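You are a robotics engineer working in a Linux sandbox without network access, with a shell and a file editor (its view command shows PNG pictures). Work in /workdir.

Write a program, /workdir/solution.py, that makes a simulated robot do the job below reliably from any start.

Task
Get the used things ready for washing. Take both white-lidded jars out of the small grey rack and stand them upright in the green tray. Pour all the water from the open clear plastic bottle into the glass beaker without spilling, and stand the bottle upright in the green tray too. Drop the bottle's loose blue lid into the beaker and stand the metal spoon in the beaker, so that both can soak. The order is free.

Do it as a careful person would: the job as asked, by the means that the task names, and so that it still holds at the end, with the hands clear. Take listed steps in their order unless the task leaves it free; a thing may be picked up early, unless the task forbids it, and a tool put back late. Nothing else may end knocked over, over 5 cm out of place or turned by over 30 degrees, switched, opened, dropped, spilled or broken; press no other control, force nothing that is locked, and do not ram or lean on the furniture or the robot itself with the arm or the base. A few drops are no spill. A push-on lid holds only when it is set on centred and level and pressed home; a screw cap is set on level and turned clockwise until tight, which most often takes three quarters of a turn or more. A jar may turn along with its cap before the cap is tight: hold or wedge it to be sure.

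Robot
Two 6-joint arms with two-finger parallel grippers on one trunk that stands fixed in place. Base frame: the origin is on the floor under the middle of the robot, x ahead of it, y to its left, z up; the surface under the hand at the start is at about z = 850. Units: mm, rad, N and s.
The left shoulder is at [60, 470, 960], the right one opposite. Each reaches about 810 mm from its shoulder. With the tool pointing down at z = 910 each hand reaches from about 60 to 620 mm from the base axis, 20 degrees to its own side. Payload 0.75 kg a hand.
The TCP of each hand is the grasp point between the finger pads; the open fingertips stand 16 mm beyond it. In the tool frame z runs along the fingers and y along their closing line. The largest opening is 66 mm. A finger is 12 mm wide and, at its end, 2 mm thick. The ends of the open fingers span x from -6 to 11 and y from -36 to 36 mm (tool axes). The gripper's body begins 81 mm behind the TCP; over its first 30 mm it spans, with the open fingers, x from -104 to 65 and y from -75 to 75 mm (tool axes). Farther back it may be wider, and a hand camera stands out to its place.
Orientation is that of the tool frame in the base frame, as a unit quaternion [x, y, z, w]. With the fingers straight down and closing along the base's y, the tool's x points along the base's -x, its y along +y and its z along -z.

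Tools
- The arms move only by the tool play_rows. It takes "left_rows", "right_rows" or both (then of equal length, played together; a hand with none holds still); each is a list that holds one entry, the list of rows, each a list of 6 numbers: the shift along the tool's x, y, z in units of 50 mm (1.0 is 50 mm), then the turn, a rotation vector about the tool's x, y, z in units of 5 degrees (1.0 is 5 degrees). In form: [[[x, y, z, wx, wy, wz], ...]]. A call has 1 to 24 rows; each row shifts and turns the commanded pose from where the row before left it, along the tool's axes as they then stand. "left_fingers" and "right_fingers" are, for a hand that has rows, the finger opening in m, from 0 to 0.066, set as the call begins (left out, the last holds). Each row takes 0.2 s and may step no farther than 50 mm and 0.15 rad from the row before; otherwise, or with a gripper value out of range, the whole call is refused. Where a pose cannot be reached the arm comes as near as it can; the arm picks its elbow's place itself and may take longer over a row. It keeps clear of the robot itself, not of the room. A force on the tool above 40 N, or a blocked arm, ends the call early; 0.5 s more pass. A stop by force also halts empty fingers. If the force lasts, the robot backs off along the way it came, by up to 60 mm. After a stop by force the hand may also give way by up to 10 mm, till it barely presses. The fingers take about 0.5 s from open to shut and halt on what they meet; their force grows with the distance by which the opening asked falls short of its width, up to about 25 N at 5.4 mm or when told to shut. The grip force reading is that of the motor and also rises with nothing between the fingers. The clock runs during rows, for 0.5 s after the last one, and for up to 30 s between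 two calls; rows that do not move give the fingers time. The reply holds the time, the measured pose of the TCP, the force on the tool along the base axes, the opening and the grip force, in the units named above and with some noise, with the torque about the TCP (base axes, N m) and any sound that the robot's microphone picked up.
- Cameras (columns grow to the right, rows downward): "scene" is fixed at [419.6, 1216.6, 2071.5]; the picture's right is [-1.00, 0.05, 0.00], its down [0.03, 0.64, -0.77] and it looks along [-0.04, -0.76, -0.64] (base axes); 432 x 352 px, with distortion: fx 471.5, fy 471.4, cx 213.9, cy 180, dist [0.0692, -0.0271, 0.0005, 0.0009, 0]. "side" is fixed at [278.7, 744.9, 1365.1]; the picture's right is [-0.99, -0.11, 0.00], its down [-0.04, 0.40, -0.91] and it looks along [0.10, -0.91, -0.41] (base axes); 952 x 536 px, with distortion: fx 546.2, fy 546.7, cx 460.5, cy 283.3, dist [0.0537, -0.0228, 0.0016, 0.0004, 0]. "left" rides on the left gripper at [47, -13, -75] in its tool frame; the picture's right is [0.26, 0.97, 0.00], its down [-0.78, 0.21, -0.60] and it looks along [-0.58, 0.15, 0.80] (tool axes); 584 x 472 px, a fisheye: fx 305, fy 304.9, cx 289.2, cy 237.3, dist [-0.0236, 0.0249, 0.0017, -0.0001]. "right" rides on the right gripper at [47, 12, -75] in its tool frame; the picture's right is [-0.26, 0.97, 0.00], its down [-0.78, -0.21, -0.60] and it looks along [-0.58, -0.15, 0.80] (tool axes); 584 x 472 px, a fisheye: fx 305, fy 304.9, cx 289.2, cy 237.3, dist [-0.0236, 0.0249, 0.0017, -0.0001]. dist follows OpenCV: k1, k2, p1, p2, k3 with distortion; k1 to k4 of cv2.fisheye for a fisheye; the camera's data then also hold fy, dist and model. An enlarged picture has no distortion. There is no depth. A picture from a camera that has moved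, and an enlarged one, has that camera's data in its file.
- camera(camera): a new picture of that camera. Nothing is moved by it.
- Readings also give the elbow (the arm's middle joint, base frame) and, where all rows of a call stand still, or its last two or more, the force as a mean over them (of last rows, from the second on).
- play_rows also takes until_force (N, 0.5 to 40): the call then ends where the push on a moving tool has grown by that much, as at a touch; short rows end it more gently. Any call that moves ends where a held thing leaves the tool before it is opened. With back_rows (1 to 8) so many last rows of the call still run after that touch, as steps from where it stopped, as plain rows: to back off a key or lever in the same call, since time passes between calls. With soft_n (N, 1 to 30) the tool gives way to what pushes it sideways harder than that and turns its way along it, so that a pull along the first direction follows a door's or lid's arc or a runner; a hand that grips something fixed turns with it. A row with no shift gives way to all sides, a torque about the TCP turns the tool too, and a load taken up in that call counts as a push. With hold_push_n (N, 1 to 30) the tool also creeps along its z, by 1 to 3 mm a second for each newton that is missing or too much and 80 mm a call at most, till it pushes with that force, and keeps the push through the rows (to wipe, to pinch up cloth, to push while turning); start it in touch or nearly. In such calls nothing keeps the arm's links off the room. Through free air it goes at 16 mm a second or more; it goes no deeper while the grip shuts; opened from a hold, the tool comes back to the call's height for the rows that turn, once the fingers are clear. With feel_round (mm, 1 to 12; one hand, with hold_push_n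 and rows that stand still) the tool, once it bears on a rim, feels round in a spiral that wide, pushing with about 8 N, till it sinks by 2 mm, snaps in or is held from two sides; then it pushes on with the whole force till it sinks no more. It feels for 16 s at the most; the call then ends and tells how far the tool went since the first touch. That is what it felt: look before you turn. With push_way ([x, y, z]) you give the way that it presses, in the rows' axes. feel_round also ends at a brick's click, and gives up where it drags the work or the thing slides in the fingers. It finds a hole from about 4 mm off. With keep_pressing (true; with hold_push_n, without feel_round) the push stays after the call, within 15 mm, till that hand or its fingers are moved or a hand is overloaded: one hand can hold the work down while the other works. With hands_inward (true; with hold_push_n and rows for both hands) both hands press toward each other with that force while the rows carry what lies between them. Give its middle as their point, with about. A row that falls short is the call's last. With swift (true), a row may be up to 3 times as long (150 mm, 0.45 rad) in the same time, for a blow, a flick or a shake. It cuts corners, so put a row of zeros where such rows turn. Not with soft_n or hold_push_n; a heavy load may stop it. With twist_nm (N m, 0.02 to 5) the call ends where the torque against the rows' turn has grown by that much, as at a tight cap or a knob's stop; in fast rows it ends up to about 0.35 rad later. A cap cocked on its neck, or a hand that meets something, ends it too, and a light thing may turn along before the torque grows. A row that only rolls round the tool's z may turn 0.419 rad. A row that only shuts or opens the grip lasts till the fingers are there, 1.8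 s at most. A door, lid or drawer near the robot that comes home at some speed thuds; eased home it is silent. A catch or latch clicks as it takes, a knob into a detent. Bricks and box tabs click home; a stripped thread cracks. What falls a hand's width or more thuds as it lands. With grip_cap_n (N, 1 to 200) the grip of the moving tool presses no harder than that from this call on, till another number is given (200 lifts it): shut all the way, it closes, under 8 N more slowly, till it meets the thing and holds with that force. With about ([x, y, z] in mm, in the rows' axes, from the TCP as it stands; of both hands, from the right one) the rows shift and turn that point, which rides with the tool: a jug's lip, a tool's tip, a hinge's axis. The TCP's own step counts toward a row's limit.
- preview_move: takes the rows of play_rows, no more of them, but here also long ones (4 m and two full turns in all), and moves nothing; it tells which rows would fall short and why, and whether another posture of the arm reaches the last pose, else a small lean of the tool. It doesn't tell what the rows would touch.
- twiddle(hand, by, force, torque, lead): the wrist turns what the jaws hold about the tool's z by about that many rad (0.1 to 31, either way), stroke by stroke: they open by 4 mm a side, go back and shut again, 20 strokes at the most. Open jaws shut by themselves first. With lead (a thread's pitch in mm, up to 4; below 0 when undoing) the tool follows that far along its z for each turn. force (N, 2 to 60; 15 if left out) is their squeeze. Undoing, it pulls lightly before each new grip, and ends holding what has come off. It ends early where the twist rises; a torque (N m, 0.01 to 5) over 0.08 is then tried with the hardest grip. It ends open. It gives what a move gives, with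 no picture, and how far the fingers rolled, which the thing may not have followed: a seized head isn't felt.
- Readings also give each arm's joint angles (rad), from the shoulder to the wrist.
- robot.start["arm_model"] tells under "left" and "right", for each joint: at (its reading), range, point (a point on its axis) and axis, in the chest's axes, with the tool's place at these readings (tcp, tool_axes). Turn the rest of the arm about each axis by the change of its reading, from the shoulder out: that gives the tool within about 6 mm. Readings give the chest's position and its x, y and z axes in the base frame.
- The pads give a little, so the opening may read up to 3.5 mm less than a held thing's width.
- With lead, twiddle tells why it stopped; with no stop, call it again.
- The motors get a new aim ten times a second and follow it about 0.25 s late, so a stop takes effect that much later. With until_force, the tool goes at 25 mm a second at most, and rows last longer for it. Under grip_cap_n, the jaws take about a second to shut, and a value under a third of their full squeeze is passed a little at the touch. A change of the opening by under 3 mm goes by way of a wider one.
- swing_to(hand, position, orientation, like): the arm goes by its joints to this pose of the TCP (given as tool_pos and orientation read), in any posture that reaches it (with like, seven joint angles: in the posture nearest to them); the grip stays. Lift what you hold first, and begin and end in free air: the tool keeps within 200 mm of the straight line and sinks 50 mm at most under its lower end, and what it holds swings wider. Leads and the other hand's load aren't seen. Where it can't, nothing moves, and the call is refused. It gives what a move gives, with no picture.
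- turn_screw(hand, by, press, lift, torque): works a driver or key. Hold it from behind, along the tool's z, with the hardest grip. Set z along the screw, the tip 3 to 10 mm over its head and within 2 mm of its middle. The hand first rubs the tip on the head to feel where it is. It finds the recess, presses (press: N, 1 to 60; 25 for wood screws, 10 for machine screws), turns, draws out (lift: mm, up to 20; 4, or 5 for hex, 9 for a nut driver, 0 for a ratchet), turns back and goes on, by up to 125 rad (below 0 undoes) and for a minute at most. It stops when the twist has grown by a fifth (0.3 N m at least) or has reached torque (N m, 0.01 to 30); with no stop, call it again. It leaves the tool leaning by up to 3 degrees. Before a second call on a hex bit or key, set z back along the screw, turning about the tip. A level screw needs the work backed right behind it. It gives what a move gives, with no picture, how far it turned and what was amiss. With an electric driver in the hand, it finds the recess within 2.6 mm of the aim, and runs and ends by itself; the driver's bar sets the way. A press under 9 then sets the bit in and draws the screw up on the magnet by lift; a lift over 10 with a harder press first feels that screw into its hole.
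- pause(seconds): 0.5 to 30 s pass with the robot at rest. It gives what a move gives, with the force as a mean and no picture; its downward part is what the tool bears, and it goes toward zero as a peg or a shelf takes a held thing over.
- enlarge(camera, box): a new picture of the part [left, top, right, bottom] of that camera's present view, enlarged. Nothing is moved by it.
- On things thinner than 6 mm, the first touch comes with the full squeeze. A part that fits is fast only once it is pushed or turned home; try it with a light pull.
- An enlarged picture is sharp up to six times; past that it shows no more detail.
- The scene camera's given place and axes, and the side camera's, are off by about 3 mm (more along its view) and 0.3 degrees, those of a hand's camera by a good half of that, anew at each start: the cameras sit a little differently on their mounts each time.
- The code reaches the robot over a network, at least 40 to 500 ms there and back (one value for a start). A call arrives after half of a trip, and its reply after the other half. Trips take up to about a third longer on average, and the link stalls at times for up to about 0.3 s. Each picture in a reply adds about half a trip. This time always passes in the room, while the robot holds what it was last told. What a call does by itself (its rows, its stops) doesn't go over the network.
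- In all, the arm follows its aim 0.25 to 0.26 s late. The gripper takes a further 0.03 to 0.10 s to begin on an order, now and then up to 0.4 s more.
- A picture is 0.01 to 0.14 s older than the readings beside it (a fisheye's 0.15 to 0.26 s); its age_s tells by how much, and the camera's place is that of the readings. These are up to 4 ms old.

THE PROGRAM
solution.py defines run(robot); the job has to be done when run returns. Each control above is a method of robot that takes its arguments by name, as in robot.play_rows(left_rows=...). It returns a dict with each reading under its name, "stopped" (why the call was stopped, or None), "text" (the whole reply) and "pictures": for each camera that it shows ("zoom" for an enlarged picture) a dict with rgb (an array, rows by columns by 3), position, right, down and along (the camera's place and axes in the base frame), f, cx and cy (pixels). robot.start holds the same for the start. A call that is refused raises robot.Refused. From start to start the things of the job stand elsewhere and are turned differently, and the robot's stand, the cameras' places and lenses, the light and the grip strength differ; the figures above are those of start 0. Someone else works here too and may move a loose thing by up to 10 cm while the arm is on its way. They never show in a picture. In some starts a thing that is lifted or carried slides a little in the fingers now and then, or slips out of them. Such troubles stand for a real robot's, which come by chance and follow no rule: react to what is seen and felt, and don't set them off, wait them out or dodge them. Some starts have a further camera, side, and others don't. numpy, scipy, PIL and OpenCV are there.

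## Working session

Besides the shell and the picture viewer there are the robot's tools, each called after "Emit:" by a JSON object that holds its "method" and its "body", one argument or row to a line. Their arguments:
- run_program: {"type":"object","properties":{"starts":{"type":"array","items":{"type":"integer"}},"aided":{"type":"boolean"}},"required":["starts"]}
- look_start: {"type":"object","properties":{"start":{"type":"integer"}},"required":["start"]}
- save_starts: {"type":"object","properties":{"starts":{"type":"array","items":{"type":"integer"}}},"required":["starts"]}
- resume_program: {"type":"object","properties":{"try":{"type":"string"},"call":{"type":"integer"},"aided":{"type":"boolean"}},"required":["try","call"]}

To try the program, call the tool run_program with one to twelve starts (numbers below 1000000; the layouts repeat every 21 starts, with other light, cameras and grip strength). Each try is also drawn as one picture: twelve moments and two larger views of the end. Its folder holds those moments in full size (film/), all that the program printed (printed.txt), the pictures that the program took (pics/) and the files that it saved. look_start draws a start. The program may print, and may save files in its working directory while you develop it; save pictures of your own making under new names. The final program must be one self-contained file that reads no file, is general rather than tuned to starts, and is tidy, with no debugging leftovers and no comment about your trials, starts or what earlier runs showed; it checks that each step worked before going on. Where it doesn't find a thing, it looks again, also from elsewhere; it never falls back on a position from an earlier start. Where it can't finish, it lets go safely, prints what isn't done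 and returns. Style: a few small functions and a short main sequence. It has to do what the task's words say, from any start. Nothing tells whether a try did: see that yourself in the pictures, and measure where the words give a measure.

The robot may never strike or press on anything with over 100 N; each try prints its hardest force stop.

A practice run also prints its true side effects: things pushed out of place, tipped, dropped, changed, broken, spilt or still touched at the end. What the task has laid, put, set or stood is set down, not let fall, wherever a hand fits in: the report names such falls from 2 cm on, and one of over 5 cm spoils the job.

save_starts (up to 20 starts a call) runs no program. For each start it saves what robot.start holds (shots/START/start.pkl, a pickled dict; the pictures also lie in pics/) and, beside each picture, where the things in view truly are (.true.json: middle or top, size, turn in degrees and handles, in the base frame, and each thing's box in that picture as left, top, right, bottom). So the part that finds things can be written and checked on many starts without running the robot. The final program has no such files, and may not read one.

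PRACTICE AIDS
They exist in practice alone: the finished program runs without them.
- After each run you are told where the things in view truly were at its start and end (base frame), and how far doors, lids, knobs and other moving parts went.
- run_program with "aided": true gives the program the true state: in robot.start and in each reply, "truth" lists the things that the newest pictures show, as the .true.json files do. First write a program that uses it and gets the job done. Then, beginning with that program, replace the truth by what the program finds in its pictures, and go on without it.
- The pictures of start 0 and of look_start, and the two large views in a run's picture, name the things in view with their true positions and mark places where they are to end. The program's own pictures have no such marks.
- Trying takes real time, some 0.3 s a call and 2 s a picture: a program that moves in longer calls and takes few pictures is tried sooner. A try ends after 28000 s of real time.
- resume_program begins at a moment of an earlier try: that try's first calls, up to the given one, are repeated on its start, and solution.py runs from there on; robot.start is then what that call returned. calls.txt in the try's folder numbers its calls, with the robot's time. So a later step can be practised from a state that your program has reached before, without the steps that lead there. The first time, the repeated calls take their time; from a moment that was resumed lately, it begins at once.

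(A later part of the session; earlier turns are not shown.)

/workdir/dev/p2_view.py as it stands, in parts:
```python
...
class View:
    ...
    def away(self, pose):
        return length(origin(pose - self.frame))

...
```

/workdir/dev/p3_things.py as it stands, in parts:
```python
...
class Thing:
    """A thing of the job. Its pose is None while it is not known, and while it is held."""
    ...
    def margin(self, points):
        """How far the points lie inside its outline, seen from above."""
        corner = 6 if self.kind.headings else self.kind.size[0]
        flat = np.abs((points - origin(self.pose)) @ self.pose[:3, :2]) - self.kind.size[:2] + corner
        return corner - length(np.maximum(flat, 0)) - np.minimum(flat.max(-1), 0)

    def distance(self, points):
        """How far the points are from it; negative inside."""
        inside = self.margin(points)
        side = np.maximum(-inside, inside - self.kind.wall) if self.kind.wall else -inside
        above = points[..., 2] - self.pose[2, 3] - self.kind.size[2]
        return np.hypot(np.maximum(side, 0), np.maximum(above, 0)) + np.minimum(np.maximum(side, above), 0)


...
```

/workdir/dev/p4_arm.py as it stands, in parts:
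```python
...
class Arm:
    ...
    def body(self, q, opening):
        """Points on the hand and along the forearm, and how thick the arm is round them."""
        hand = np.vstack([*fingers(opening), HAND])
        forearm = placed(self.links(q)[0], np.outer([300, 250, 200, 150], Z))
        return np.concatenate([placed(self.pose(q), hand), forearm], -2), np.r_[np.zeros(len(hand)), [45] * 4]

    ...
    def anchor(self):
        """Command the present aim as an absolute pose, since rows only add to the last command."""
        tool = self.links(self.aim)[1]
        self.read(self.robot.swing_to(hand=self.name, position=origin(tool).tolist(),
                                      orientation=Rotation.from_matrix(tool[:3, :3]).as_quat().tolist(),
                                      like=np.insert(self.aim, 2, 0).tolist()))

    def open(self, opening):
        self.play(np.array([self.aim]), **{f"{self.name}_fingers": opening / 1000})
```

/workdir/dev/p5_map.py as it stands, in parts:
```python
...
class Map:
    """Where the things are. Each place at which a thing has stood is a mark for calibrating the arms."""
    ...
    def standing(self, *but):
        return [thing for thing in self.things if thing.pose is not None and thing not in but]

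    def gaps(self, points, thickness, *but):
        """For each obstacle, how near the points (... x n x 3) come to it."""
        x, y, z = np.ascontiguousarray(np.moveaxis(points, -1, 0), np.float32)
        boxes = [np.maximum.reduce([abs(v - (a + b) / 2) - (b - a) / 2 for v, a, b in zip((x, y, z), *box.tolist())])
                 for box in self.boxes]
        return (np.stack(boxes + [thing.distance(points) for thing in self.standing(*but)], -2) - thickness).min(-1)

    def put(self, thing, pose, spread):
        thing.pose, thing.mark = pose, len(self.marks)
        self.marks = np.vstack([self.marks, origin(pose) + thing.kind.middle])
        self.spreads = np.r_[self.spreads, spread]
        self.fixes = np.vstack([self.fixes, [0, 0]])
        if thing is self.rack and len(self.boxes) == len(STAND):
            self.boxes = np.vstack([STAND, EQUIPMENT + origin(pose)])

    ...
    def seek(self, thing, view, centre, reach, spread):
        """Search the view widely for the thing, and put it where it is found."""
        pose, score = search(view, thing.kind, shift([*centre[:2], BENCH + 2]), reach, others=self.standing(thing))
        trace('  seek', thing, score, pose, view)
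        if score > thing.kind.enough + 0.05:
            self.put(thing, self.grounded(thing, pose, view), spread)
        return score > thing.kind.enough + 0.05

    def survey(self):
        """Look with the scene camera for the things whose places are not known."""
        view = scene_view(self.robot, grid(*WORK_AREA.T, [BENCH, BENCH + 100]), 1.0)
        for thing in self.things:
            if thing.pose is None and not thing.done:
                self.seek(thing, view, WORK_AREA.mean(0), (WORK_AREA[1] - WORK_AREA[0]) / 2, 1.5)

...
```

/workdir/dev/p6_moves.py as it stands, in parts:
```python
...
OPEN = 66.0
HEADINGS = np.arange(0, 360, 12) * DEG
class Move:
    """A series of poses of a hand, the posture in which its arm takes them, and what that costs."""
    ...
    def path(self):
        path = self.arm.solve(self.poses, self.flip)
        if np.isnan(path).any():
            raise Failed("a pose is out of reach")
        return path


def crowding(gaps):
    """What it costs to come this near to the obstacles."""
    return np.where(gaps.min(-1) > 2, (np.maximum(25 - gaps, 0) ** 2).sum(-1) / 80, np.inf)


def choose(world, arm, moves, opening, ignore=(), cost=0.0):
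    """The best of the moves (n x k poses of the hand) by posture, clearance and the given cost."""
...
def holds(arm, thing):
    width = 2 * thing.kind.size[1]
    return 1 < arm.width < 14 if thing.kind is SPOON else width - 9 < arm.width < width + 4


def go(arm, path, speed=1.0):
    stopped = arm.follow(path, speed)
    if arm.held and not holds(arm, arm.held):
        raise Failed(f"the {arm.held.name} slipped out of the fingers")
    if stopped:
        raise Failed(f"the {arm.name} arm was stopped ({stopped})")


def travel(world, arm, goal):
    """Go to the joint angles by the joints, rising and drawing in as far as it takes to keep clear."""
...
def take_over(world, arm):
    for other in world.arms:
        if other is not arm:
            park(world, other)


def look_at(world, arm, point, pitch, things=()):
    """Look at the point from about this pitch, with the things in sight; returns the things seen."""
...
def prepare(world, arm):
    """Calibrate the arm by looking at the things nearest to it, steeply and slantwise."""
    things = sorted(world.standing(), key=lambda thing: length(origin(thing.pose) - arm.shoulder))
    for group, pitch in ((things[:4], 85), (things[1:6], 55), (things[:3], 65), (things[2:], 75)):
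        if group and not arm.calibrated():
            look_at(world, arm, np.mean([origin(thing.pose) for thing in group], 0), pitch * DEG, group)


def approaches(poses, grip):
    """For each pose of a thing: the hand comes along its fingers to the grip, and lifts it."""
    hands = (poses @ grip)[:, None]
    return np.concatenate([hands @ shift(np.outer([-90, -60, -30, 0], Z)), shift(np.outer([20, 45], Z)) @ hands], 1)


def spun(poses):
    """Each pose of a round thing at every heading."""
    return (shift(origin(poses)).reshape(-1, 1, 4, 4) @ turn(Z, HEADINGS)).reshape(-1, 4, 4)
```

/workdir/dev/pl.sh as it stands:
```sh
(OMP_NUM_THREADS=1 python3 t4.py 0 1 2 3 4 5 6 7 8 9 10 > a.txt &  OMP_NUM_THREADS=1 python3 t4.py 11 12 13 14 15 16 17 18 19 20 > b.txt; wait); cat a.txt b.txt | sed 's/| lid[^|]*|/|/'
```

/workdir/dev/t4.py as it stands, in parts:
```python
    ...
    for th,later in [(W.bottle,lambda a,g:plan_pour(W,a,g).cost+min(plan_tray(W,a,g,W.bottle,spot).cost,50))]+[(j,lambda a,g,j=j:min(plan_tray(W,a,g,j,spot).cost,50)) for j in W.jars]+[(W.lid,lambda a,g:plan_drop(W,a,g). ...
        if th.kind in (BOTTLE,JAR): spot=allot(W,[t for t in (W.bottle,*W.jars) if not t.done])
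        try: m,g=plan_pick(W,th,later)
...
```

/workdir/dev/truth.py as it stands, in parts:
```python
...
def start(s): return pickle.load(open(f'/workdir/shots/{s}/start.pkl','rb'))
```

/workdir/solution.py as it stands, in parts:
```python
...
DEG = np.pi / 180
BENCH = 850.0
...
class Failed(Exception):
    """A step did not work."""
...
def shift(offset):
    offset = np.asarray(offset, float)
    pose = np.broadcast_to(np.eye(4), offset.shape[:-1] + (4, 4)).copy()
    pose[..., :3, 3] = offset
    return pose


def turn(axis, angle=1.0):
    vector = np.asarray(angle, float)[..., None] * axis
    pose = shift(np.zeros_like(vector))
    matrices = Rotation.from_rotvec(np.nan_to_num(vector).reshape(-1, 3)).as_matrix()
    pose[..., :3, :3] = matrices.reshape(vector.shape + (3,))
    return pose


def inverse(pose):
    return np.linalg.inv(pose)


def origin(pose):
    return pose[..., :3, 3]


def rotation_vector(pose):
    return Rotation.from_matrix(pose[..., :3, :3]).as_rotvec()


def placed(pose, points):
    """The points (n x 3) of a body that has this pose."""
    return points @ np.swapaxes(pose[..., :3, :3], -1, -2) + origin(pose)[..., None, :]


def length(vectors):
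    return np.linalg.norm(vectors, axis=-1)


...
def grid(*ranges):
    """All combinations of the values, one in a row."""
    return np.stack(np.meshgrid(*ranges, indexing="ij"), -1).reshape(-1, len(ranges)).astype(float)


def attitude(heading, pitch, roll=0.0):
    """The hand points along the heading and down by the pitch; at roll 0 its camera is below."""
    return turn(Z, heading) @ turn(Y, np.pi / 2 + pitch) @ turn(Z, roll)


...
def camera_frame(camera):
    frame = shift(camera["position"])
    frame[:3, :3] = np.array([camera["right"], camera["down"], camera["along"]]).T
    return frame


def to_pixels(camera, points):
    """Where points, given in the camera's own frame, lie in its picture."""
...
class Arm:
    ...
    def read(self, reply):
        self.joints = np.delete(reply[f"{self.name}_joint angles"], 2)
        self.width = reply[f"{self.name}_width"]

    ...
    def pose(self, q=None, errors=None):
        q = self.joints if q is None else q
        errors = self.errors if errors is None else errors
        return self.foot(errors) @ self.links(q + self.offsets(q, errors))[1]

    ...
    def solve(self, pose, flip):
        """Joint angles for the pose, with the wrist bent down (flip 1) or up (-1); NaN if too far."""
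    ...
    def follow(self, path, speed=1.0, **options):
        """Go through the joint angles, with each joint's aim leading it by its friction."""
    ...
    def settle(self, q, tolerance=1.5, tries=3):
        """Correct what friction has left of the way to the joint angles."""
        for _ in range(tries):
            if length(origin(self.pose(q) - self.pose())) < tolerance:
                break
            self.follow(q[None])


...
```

```bash
cd /workdir/dev; df -h /workdir | tail -1; cat > p7_job.py <<'E'


# ------------------------------------------------------------------------------ pick and place

def gripped_at(point, pitches, tips=False, rolls=(0,)):
    """Poses of a hand that has the point between its pads, or its fingertips down at it."""
    return [shift(np.add(point, 7 * np.cos(pitch) * tips * Z)) @ attitude(0, pitch, roll) @ shift(-16 * tips * Z)
            for pitch, roll in grid(pitches, rolls) * DEG]


GRIPS = {JAR: gripped_at((0, 0, 46), (28, 40, 52, 66, 80)),
         BOTTLE: gripped_at((0, 0, 42), (25, 32, 40)) + gripped_at((0, 0, 52), [20]),
         LID: gripped_at((0, 0, 0), (90, 75, 60), tips=True),
         SPOON: gripped_at((-34, 0, 0), (45, 58, 70, 82), tips=True, rolls=(0, 180))
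         + gripped_at((-46, 0, 0), (78, 90), tips=True, rolls=(0, 180))}
PRESS = {JAR: 0, BOTTLE: 0, LID: 1, SPOON: 4}      # how far into the bench the soft arm aims the fingertips
HAND_OVER = 12.0                                   # what it costs to pass a thing on by way of the bench


def locate(world, thing):
    """Find the thing if its place is not known: with the scene camera, then with the hands."""
    if thing.pose is None:
        take_over(world, None)
        world.survey()
    for point in grid((370, 560), (190, 10, -170, -350), [BENCH]):
        if thing.pose is None:
            arm = min(world.arms, key=lambda arm: length(arm.shoulder - point))
            prepare(world, arm)
            look_at(world, arm, point, 70 * DEG)
            world.seek(thing, world.view, point, 130, 4)
    if thing.pose is None:
        raise Failed(f"the {thing.name} is not to be seen")


def confirm(world, arm, thing):
    """See where the thing is now, with the hand that holds something else."""
    locate(world, thing)
    pitch = 60 * DEG if arm.held is world.spoon else np.arcsin(-arm.grip[2, 2])
    if thing not in look_at(world, arm, origin(thing.pose) + thing.kind.middle, pitch, [thing]):
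        thing.pose = None
        locate(world, thing)


def ways_to_take(world, thing):
    """Each arm's best approach for each grip, with that grip. The spoon turns as askew fingers shut."""
    if world.holder(thing):
        return [(Move(world.holder(thing), cost=0), world.holder(thing).grip)]
    skews = np.array([0, -12, 12]) * DEG
    poses = thing.pose @ shift(-40 * X) @ turn(Z, skews) @ shift(40 * X) if thing.kind is SPOON else spun(thing.pose)
    ways = [(choose(world, arm, approaches(shift(-PRESS[thing.kind] * Z) @ poses, grip), OPEN, [thing],
                    12 * np.abs(skews) if thing.kind is SPOON else 0), grip)
            for arm in world.arms for grip in GRIPS[thing.kind]]
    return sorted(ways, key=lambda way: way[0].cost)


def plan_pick(world, thing, later):
    """The approach and the grip that cost least, together with what is to be done with the thing later."""
    least, best = np.inf, None
    for move, grip in ways_to_take(world, thing):
        cost = move.cost + later(move.arm, grip) if move.cost < least else np.inf
        if cost < least:
            least, best = cost, (move, grip)
    if not best:
        raise Failed(f"there is no way to take the {thing.name}")
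    trace('plan', thing, least, *best)
    return best


def pick(world, thing, later):
    """Take the thing up, once the hand has seen it from close by; returns the arm that holds it."""
    for _ in range(6):
        if world.holder(thing):
            return world.holder(thing)
        locate(world, thing)
        prepare(world, plan_pick(world, thing, later)[0].arm)
        (move, grip), planned = plan_pick(world, thing, later), thing.pose
        take_over(world, move.arm)
        travel(world, move.arm, move.path()[0])
        if thing not in world.look(move.arm):
            thing.pose = None
        elif length(origin(thing.pose - planned)) < 12:
            move.poses = thing.pose @ inverse(planned) @ move.poses
            grasp(thing, move, grip)
    raise Failed(f"the {thing.name} is not where it is seen from afar")


def grasp(thing, move, grip):
    arm, path = move.arm, move.path()
    go(arm, path[:4], 0.5)
    if not PRESS[thing.kind]:
        arm.settle(path[3])
    arm.open(0)
    trace('grasp', thing, arm, path[3])
    if not holds(arm, thing):
        arm.open(OPEN)
        go(arm, path[2::-1], 0.5)
        raise Failed(f"the fingers missed the {thing.name}")
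    arm.held, arm.grip, thing.pose = thing, grip, None
    go(arm, path[4:], 0.4)


def plan_stand(world, arm, grip, thing, spots, cost=0.0):
    """The best way to stand the thing on one of the spots."""
    cost = cost + crowding(world.gaps(spots[:, None] + thing.kind.hull, 8, thing, world.tray)[:, 1:])
    if cost.min() == np.inf:
        return Move(arm)
    moves = approaches(spun(shift(spots[cost < np.inf] - 4 * Z)), grip)
    return choose(world, arm, moves, 2 * thing.kind.size[1] + 14, [thing], np.repeat(cost[cost < np.inf], len(HEADINGS)))


def plan_bench(world, arm):
    """The best way to stand what the arm holds on the open bench, in good reach of the other arm."""
    spots = grid(np.arange(330, 540, 35), np.arange(-280, 290, 35), [BENCH])
    spots = spots[world.tray.margin(spots) < -60]
    return plan_stand(world, arm, arm.grip, arm.held, spots, np.abs(length(spots - arm.shoulder * [1, -1, 1]) - 520) / 40)


def stand(world, move):
    """Set what the hand holds down by the move, let go, draw back, and see that it stands."""
    arm, thing, path = move.arm, move.arm.held, move.path()
    travel(world, arm, path[-1])
    go(arm, path[4:2:-1], 0.3)
    trace('stand', thing, arm, path[3])
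    arm.held = None
    arm.open(min(arm.width + 16, OPEN))
    world.put(thing, shift(origin(move.poses[3] @ inverse(arm.grip)) + 4 * Z), 4)
    go(arm, path[2::-1], 0.5)
    arm.open(OPEN)
    if thing not in world.look(arm):
        thing.pose = None
        raise Failed(f"the {thing.name} is not seen standing")


# -------------------------------------------------------------------------------------- tray

def tray_spots(world, thing, count):
    long, wide = TRAY.size[:2] - TRAY.wall - thing.kind.size[0] - 14
    return placed(world.tray.pose, grid(np.linspace(-long, long, 2 * count - 1), np.linspace(-wide, wide, count), [4]))


def allot(world, first):
    """The spot, in the tray's frame, where the first thing leaves the best room for those that follow."""
    choices = []
    for thing in [first] + [jar for jar in world.standing(first) if jar.kind is JAR and not jar.done]:
        ways, options = ways_to_take(world, thing), []
        for spot in tray_spots(world, thing, 3):
            cost, move = min(((min(take.cost, HAND_OVER), plan_stand(world, take.arm, grip, thing, spot[None]))
                              for take, grip in ways), key=lambda pair: pair[0] + pair[1].cost)
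            hand = move.arm.body(move.path(), OPEN - 14)[0].reshape(-1, 3) if move.cost < np.inf else spot
            options.append((min(cost + move.cost, 50), Thing(thing.name, thing.kind, shift(spot)),
                            np.vstack([hand, spot + thing.kind.hull * 1.4])))
        choices.append(options)

    def total(choice):
        return sum(option[0] for option in choice) + sum(
            min(crowding(one[1].distance(other[2]).min(keepdims=True)), 50) for one, other in combinations(choice, 2))

    return origin(inverse(world.tray.pose) @ min(product(*choices), key=total)[0][1].pose)


def plan_tray(world, arm, grip, thing, spot):
    """The best way to stand the thing in the tray, near its allotted spot."""
    spots = tray_spots(world, thing, 5)
    return plan_stand(world, arm, grip, thing, spots, length(spots - placed(world.tray.pose, spot[None])) / 4)


def stand_in_tray(world, thing):
    """Stand the thing in the tray; the other arm takes it over from the bench if that one reaches better."""
    for patience in (HAND_OVER, 3 * HAND_OVER, 100, 100):
        locate(world, world.tray)
        if not world.holder(thing):
            locate(world, thing)
            if world.tray.margin(origin(thing.pose)) > thing.kind.size[0]:
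                thing.done = True
                return
        spot = allot(world, thing)
        arm = pick(world, thing, lambda arm, grip: min(plan_tray(world, arm, grip, thing, spot).cost, patience))
        confirm(world, arm, world.tray)
        move = plan_tray(world, arm, arm.grip, thing, spot)
        trace('tray', move.cost, spot)
        stand(world, move if move.cost < patience else plan_bench(world, arm))
    raise Failed(f"no arm gets the {thing.name} to the tray")


# ------------------------------------------------------------------------------------ beaker

LIP = np.array([16.3, 0, 94])
TILTS = np.linspace(0, 135, 19)
LIP_OVER_RIM = np.interp(TILTS, (0, 30, 45, 60, 75, 90, 110), (115, 92, 66, 46, 32, 24, 20))


def plan_pour(world, arm, grip):
    """The best way to tip the bottle over the beaker, with its lip just inside the near rim."""
    way, spin = grid(HEADINGS, np.array([-90, -75, -60, -45, 45, 60, 75, 90]) * DEG).T[..., None]
    lips = shift(np.outer(LIP_OVER_RIM + BEAKER.size[2], Z) - 12 * X) @ turn(Y, TILTS * DEG) @ shift(-LIP)
    return choose(world, arm, world.beaker.pose @ turn(Z, way) @ lips @ turn(Z, spin) @ grip, 51, [world.bottle])


def pour(world, bottle):
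    spot = allot(world, bottle)
    arm = pick(world, bottle, lambda arm, grip: plan_pour(world, arm, grip).cost
               + min(plan_tray(world, arm, grip, bottle, spot).cost, HAND_OVER))
    confirm(world, arm, world.beaker)
    path = plan_pour(world, arm, arm.grip).path()
    travel(world, arm, path[0])
    go(arm, path[TILTS < 65], 0.7)
    trace('pour', bottle, arm, path[8])
    go(arm, path[(TILTS > 65) & (TILTS < 91)], 0.25)
    trace('pour', bottle, arm, path[12])
    go(arm, path[TILTS > 91], 0.35)
    world.robot.pause(seconds=3)
    trace('pour', bottle, arm, path[18])
    go(arm, path[::-1], 0.8)


def plan_drop(world, arm, grip):
    return choose(world, arm, approaches(spun(shift((BEAKER.size[2] + 4) * Z) @ world.beaker.pose), grip), 52, [world.lid])


def drop_in_beaker(world, lid):
    arm = pick(world, lid, lambda arm, grip: plan_drop(world, arm, grip).cost)
    confirm(world, arm, world.beaker)
    path = plan_drop(world, arm, arm.grip).path()
    travel(world, arm, path[-1])
    go(arm, path[4:2:-1], 0.4)
    trace('drop', lid, arm, path[3])
    arm.held = None
    arm.open(52)
    lid.done = True
    go(arm, path[2::-1], 0.5)
    arm.open(OPEN)
    world.look(arm)


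def plan_dip(world, arm, grip):
    """The best way to lower the spoon, bowl first, to the bottom of the beaker, and to draw back from it."""
    heading, lean = grid(HEADINGS, np.array([-10, 0, 10]) * DEG).T
    spoons = world.beaker.pose @ shift(50 * Z) @ turn(Z, heading) @ turn(Y, np.pi / 2 + lean) @ shift([-25, 0, -7])
    down = spoons[:, None] @ shift(np.outer([-115, -85, -55, -25, 0], X)) @ grip
    moves = np.concatenate([down, down[:, -1:] @ shift(np.outer([-35, -70], Z))], 1)
    return choose(world, arm, moves, 24, [world.spoon], 3 * np.abs(lean))


def stand_in_beaker(world, spoon):
    arm = pick(world, spoon, lambda arm, grip: plan_dip(world, arm, grip).cost)
    confirm(world, arm, world.beaker)
    path = plan_dip(world, arm, arm.grip).path()
    travel(world, arm, path[0])
    trace('dip', spoon, arm, path[0])
    go(arm, path[1:5], 0.35)
    trace('dip', spoon, arm, path[4])
    arm.held = None
    arm.open(24)
    spoon.done = True
    go(arm, path[5:], 0.4)
    arm.open(OPEN)
    world.look(arm)


# --------------------------------------------------------------------------------------- job

def recover(world):
    """After a mishap: forget what has left the fingers, and lift the hands off the bench."""
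    for arm in world.arms:
        if not (arm.held and holds(arm, arm.held)):
            arm.held = None
            arm.open(OPEN)
        if arm.pose()[2, 3] < BENCH + 130:
            arm.follow(arm.joints[None] - [0, 0.17, 0, 0, 0, 0], 0.5)


def attempt(world, task, step, thing):
    """Do a step of the job, and try again after a mishap."""
    for _ in range(4):
        try:
            return step(world, thing)
        except (Failed, world.robot.Refused) as error:
            print(f"Trouble with: {task}: {error}")
            trace('trouble')
            recover(world)
    print(f"Not done: {task}")


def run(robot):
    world = Map(robot)
    trace('world', world)
    for arm in world.arms:
        arm.anchor()
    for thing in world.things:
        attempt(world, f"find the {thing.name}", locate, thing)
    attempt(world, "pour the water into the beaker", pour, world.bottle)
    for thing in (world.bottle, *world.jars):
        attempt(world, f"stand the {thing.name} in the tray", stand_in_tray, thing)
    attempt(world, "drop the lid into the beaker", drop_in_beaker, world.lid)
    attempt(world, "stand the spoon in the beaker", stand_in_beaker, world.spoon)
    take_over(world, None)
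E
python3 - <<'E'
s=open('p5_map.py').read()
s=s.replace('''    def gaps(self''','''    def holder(self, thing):
        return next((arm for arm in self.arms if arm.held is thing), None)

    def gaps(self''')
s=s.replace("            if thing.pose is None and not thing.done:","            if thing.pose is None and not thing.done and not self.holder(thing):")
open('p5_map.py','w').write(s)
s=open('p6_moves.py').read()
s=s.replace('''        path = self.arm.solve(self.poses, self.flip)
        if np.isnan(path).any():
            raise Failed("a pose is out of reach")
        return path''','''        path = np.nan if self.poses is None else self.arm.solve(self.poses, self.flip)
        if np.isnan(path).any():
            raise Failed(f"the {self.arm.name} arm does not get there")
        return path''')
open('p6_moves.py','w').write(s)
s=open('t4.py').read()
s=s.replace("allot(W,[t for t in (W.bottle,*W.jars) if not t.done])","allot(W,th)").replace(",50))",",12))")
open('t4.py','w').write(s)
E
cat > debug.py <<'E'


# ---- practice only
import pickle, time, traceback
np.set_printoptions(suppress=True, linewidth=250, precision=1)
LOG = dict(events=[], calls=[]); DBG = {}
TN = {'tray': ['jar tray'], 'beaker': ['lab beaker'], 'lid': ['water bottle lid'], 'bottle': ['rinse water bottle'], 'spoon': ['powder spoon'],
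      'first jar': ['slurry jar', 'sample jar'], 'second jar': ['slurry jar', 'sample jar']}
TRUE = {}
def note(*a):
    LOG.setdefault('lines', []).append('%5.1f ' % DBG.get('t', 0) + ' '.join(str(x) for x in a))
class Rec:
    def __init__(self, robot): self._r = robot; self.start = robot.start; self.Refused = robot.Refused; LOG['start'] = robot.start
    def __getattr__(self, name):
        def call(**k):
            r = getattr(self._r, name)(**k); DBG['t'] = r.get('t', DBG.get('t')); DBG['n'] = DBG.get('n', 0) + 1
            LOG['calls'].append((name, k, r))
            if r.get('stopped'): note('STOP call', DBG['n'], name, r['stopped'])
            for line in r['text'].split('\n'):
                if 'sound' in line.lower() or 'heard' in line.lower(): note('SOUND', line[:200])
            for t in r.get('truth') or []:
                if t['name'] in sum(TN.values(), []):
                    c = np.array(t.get('centre', t.get('top')))
                    if t['name'] in TRUE and length((c - TRUE[t['name']][0])[:2]) > 2.5 and c[2] < 900: note('  TRUE moved', t['name'], TRUE[t['name']][0], '->', c, 'tilt', t.get('tilt'))
                    TRUE[t['name']] = c, t
            return r
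        return call
def trace(tag, *a):
    W = DBG.get('world')
    if tag == 'world': DBG['world'] = a[0]
    elif tag in ('  see', '  seek'):
        t, sc, P, view = a
        off = '' if t.pose is None else 'lat %.1f dep %.1f' % (length(np.cross(origin(P - view.frame), origin(t.pose - view.frame))) / view.away(P), view.away(P) - view.away(t.pose))
        note(tag, t.name, '%.2f' % sc, 'd%.0f' % view.away(P), off, origin(P) if tag == '  seek' else '')
        LOG['events'].append((tag, DBG['n'], t.name, sc, P, view.frame.copy()))
    elif tag == 'plan':
        t, cost, m, g = a; note('plan', t.name, m.arm.name, 'cost %.1f' % cost, 'pitch %.0f' % (np.arcsin(-g[2, 2]) / DEG), 'h %.0f' % g[2, 3], 'flip', m.flip)
    elif tag in ('grasp', 'stand', 'pour', 'drop', 'dip'):
        t, arm, q = a; E = inverse(arm.pose(q)) @ arm.pose()
        note(tag, t.name, 'call', DBG['n'], 'at', origin(arm.pose(q)), 'miss', origin(arm.pose() - arm.pose(q)), 'rot %.1f' % (length(rotation_vector(E)) / DEG), 'w', arm.width, 'q', q)
        LOG['events'].append((tag, DBG['n'], t.name, arm.name, arm.pose(), arm.grip))
        if SHOTS and 'side' in W.robot.start['pictures']:
            cam = W.robot.start['pictures']['side']; c = to_pixels(cam, placed(inverse(camera_frame(cam)), origin(arm.pose())[None] - 30 * Z))[0]
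            h = 150 * cam['f'] / length(origin(arm.pose()) - cam['position']); c = np.clip(c, [h * 1.4, h * 0.8], np.array(cam['rgb'].shape[1::-1]) - [h * 1.4 + 1, h * 0.8 + 1])
            r = W.robot.enlarge(camera='side', box=[int(v) for v in (c[0] - h * 1.4, c[1] - h * 0.8, c[0] + h * 1.4, c[1] + h * 0.8)])
            LOG['events'].append(('shot', DBG['n'], tag + ' ' + t.name))
            for x in r.get('truth') or []:
                if x['name'] in TN[t.name] and length(x['centre'] - origin(arm.pose())) < 70: note('     truth', x['name'], x['centre'], 'tilt', x.get('tilt'), 'in hand', placed(inverse(arm.pose()), np.array([x['centre']]))[0])
    else: note(tag, *a)
_look = Map.look
def look(self, arm, *a, **k):
    note('look', arm.name, 'call', DBG['n'] + 1, origin(arm.pose()), 'held', arm.held and arm.held.name)
    out = _look(self, arm, *a, **k)
    LOG['events'].append(('look', DBG['n'], arm.name, self.view.frame.copy(), {t.name: t.pose for t in self.things}, arm.held and arm.held.name, arm.grip, [t.name for t in out]))
    note('  errors', arm.errors[:10] / DEG, arm.errors[10:])
    return out
Map.look = look
_run = run
_print = print
def print(*a): note('PRINT', *a); _print('%.0f' % DBG.get('t', 0), *a)
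def run(robot):
    t0 = time.time()
    try: _run(Rec(robot))
    except Exception: _print(traceback.format_exc())
    _print('robot time %.0f, real %.0f, calls %d' % (DBG.get('t', 0), time.time() - t0, DBG['n']))
    open('trace.txt', 'w').write('\n'.join(LOG.get('lines', [])))
    pickle.dump(LOG, open('log.pkl', 'wb'))
E
cat > build.sh <<'E'
#!/bin/sh
# build.sh debug [shots] | final
cd /workdir/dev
if [ "$1" = final ]; then cat p[0-9]_*.py | grep -v '^ *trace(' > ../solution.py
else cat p[0-9]_*.py debug.py > ../solution.py; echo "SHOTS = ${2:-0}" >> ../solution.py; fi
python3 -c "compile(open('/workdir/solution.py').read(),'s','exec')"; wc -l ../solution.py
E
chmod +x build.sh; sh pl.sh; ./build.sh debug 1
```

```text
/dev/vda        252G  1.9G   80G   3% /
0 | bot r p20 [1F spoo60] pour[3 beak13] [4 tray15][58 23] | fir l p40 [1 rack21] [1 bott18][-32  30] | sec l p52 [1 rack20] [0 tray25][  0 -30] | spo r p58 [6 stan24] [2 beak18] 7s
1 | bot r p40 [1 sw24] pour[2 beak16] [1 beak25][29  0] | fir l p40 [1 rack21] [2 beak18][-65   0] | sec l p80 [1 rack20] [INF] | spo r p58 [6 cruc28] [2 beak18] 6s
2 | bot l p20 [5 beak20] pour[3 beak13] [2F tray16][-58   0] | fir l p66 [1 rack20] [1 bott21][ 32 -30] | sec l p52 [1 rack20] [10 bott6][32 30] | spo r p78 [6 stan61] [2 beak18] 6s
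3 | bot r p20 [1F pane37] pour[3 beak13] [5 tray18][-58   0] | fir l p52 [1 rack20] [2 tray15][ 32 -30] | sec l p66 [1 rack20] [1 tray25][32 30] | spo r p78 [6 pane46] [2F beak18] 7s
4 | bot r p40 [1 beak47] pour[2 beak16] [1 tray20][58  0] | fir l p40 [1 rack21] [2 bott17][-32  30] | sec l p52 [1 rack20] [1 tray23][-32 -30] | spo r p90 [9 beak17] [3F beak13] 7s
5 | bot r p20 [1F pane21] pour[3 beak13] [5 pane14][58 23] | fir l p40 [1 rack21] [1 bott20][-32  30] | sec l p52 [1 rack20] [1 tray24][  0 -30] | spo r p78 [6 stan71] [1 beak22] 6s
6 | bot r p40 [1 tray35] pour[2 beak16] [1 tray20][58  0] | fir l p40 [1 rack21] [2 bott18][-32  30] | sec l p52 [1 rack20] [1 tray23][-32 -30] | spo r p78 [6 stan40] [1 beak18] 5s
7 | bot r p40 [1 beak26] pour[2 beak16] [1 tray19][58  0] | fir l p52 [1 rack20] [2 tray13][-65  30] | sec r p52 [1 rack20] [1 tray24][-32 -30] | spo r p78 [6 cruc38] [1 beak18] 6s
8 | bot r p20 [1F spoo40] pour[3 beak13] [3F tray18][-58   0] | fir l p52 [1 rack20] [2 tray15][ 32 -30] | sec l p66 [1 rack20] [2 tray25][32 30] | spo r p78 [6 beak66] [2F beak18] 6s
9 | bot l p20 [1F beak24] pour[3 beak13] [2F tray15][58 23] | fir l p66 [1 rack20] [1 tray23][  0 -30] | sec l p66 [1 rack20] [0 tray24][-65   0] | spo r p78 [6 stan39] [2 beak18] 6s
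10 | bot r p20 [1F pane37] pour[3 beak13] [2F tray15][58 23] | fir l p40 [1 rack21] [1 tray20][-32  30] | sec l p52 [1 rack20] [1 tray23][  0 -30] | spo r p78 [6 stan23] [1 beak18] 6s
11 | bot r p20 [1F pane24] pour[3 beak13] [2F tray15][-58  23] | fir r p52 [3 seco16] [1 tray24][65  0] | sec r p66 [1 rack20] [1 firs18][  0 -30] | spo r p90 [10 cruc8] [3F beak13] 9s
12 | bot r p40 [1 pane26] pour[2 beak16] [INF] | fir l p52 [1 rack20] [0 tray29][32  0] | sec l p66 [1 rack20] [0 firs29][-32   0] | spo r p78 [6 stan29] [2 beak18] 7s
13 | bot r p40 [1 pane25] pour[2 beak16] [2 tray14][-58   0] | fir l p40 [1 rack21] [3 tray12][ 65 -30] | sec l p52 [1 rack20] [2 tray19][32 30] | spo r p45 [6 stan36] [1 beak18] 5s
14 | bot r p20 [1F spoo40] pour[3 beak13] [4 tray19][-58   0] | fir l p40 [1 rack21] [2 tray17][ 32 -30] | sec l p52 [1 rack20] [1 tray24][32 30] | spo r p45 [6 stan21] [1 beak18] 6s
15 | bot r p20 [1F pane32] pour[3 beak13] [4 tray18][ 58 -23] | fir l p52 [1 rack20] [2 tray12][-65  30] | sec l p66 [1 rack20] [1 tray19][-32 -30] | spo r p78 [6 pane65] [2 beak21] 7s
16 | bot r p20 [1F spoo32] pour[3 beak13] [2 tray18][58  0] | fir l p40 [1 rack21] [2 tray18][-32  30] | sec l p52 [1 rack20] [1 tray22][-32 -30] | spo r p78 [6 stan42] [1 beak18] 7s
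17 | bot r p20 [1F spoo32] pour[3 beak13] [2 tray18][-29  23] | fir l p28 [1F rack23] [3 tray14][ 32 -30] | sec r p52 [2 rack20] [2 tray13][65 30] | spo r p78 [6 cruc32] [1 beak22] 5s
18 | bot r p20 [1F pane27] pour[3 beak13] [2F tray17][ 58 -23] | fir l p40 [1 rack21] [2 tray15][-32  30] | sec l p52 [1 rack20] [1 tray23][-32 -30] | spo r p58 [6 cruc24] [2 beak18] 6s
19 | bot r p40 [1 tray26] pour[2 beak16] [1 tray24][-29   0] | fir l p40 [1 rack21] [1 tray20][65  0] | sec l p80 [1 rack20] [INF] | spo r p45 [6 cruc31] [1 beak18] 5s
20 | bot r p40 [1 tray36] pour[2 beak16] [2 tray17][ 0 23] | fir l p52 [1 rack20] [2 tray22][-65   0] | sec r p52 [1 rack20] [2 tray18][65  0] | spo r p90 [6 beak25] [3F beak13] 6s
1144 ../solution.py
```

```bash
cd /workdir; ls; ls dev runs; cat dev/build.sh; wc -l dev/p*.py dev/debug.py
```

```text
dev
pics
runs
shots
solution.py
start0
dev:
a.txt
arm0.py
b.txt
b0.txt
b5.txt
ba.py
ba0.pkl
ba0.png
ba5.pkl
ba5.png
build.sh
calib_body.py
collect.py
debug.py
errfit.py
geo.py
kin.py
o1.png
o2.png
out.png
p1_geo.py
p2_view.py
p3_things.py
p4_arm.py
p5_map.py
p6_moves.py
p7_job.py
pl.sh
shape_body.py
shapes.py
sheet.py
spoons.pkl
t1.py
t2.py
t3.py
t4.py
t5.py
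truth.py
tv.py

runs:
003_start0
004_start0
004_start5
005_start13
006_start1
006_start4
#!/bin/sh
# build.sh debug [shots] | final
cd /workdir/dev
if [ "$1" = final ]; then cat p[0-9]_*.py | grep -v '^ *trace(' > ../solution.py
else cat p[0-9]_*.py debug.py > ../solution.py; echo "SHOTS = ${2:-0}" >> ../solution.py; fi
python3 -c "compile(open('/workdir/solution.py').read(),'s','exec')"; wc -l ../solution.py
   86 dev/p1_geo.py
  119 dev/p2_view.py
  113 dev/p3_things.py
  201 dev/p4_arm.py
  138 dev/p5_map.py
  123 dev/p6_moves.py
  296 dev/p7_job.py
   67 dev/debug.py
 1143 total
```

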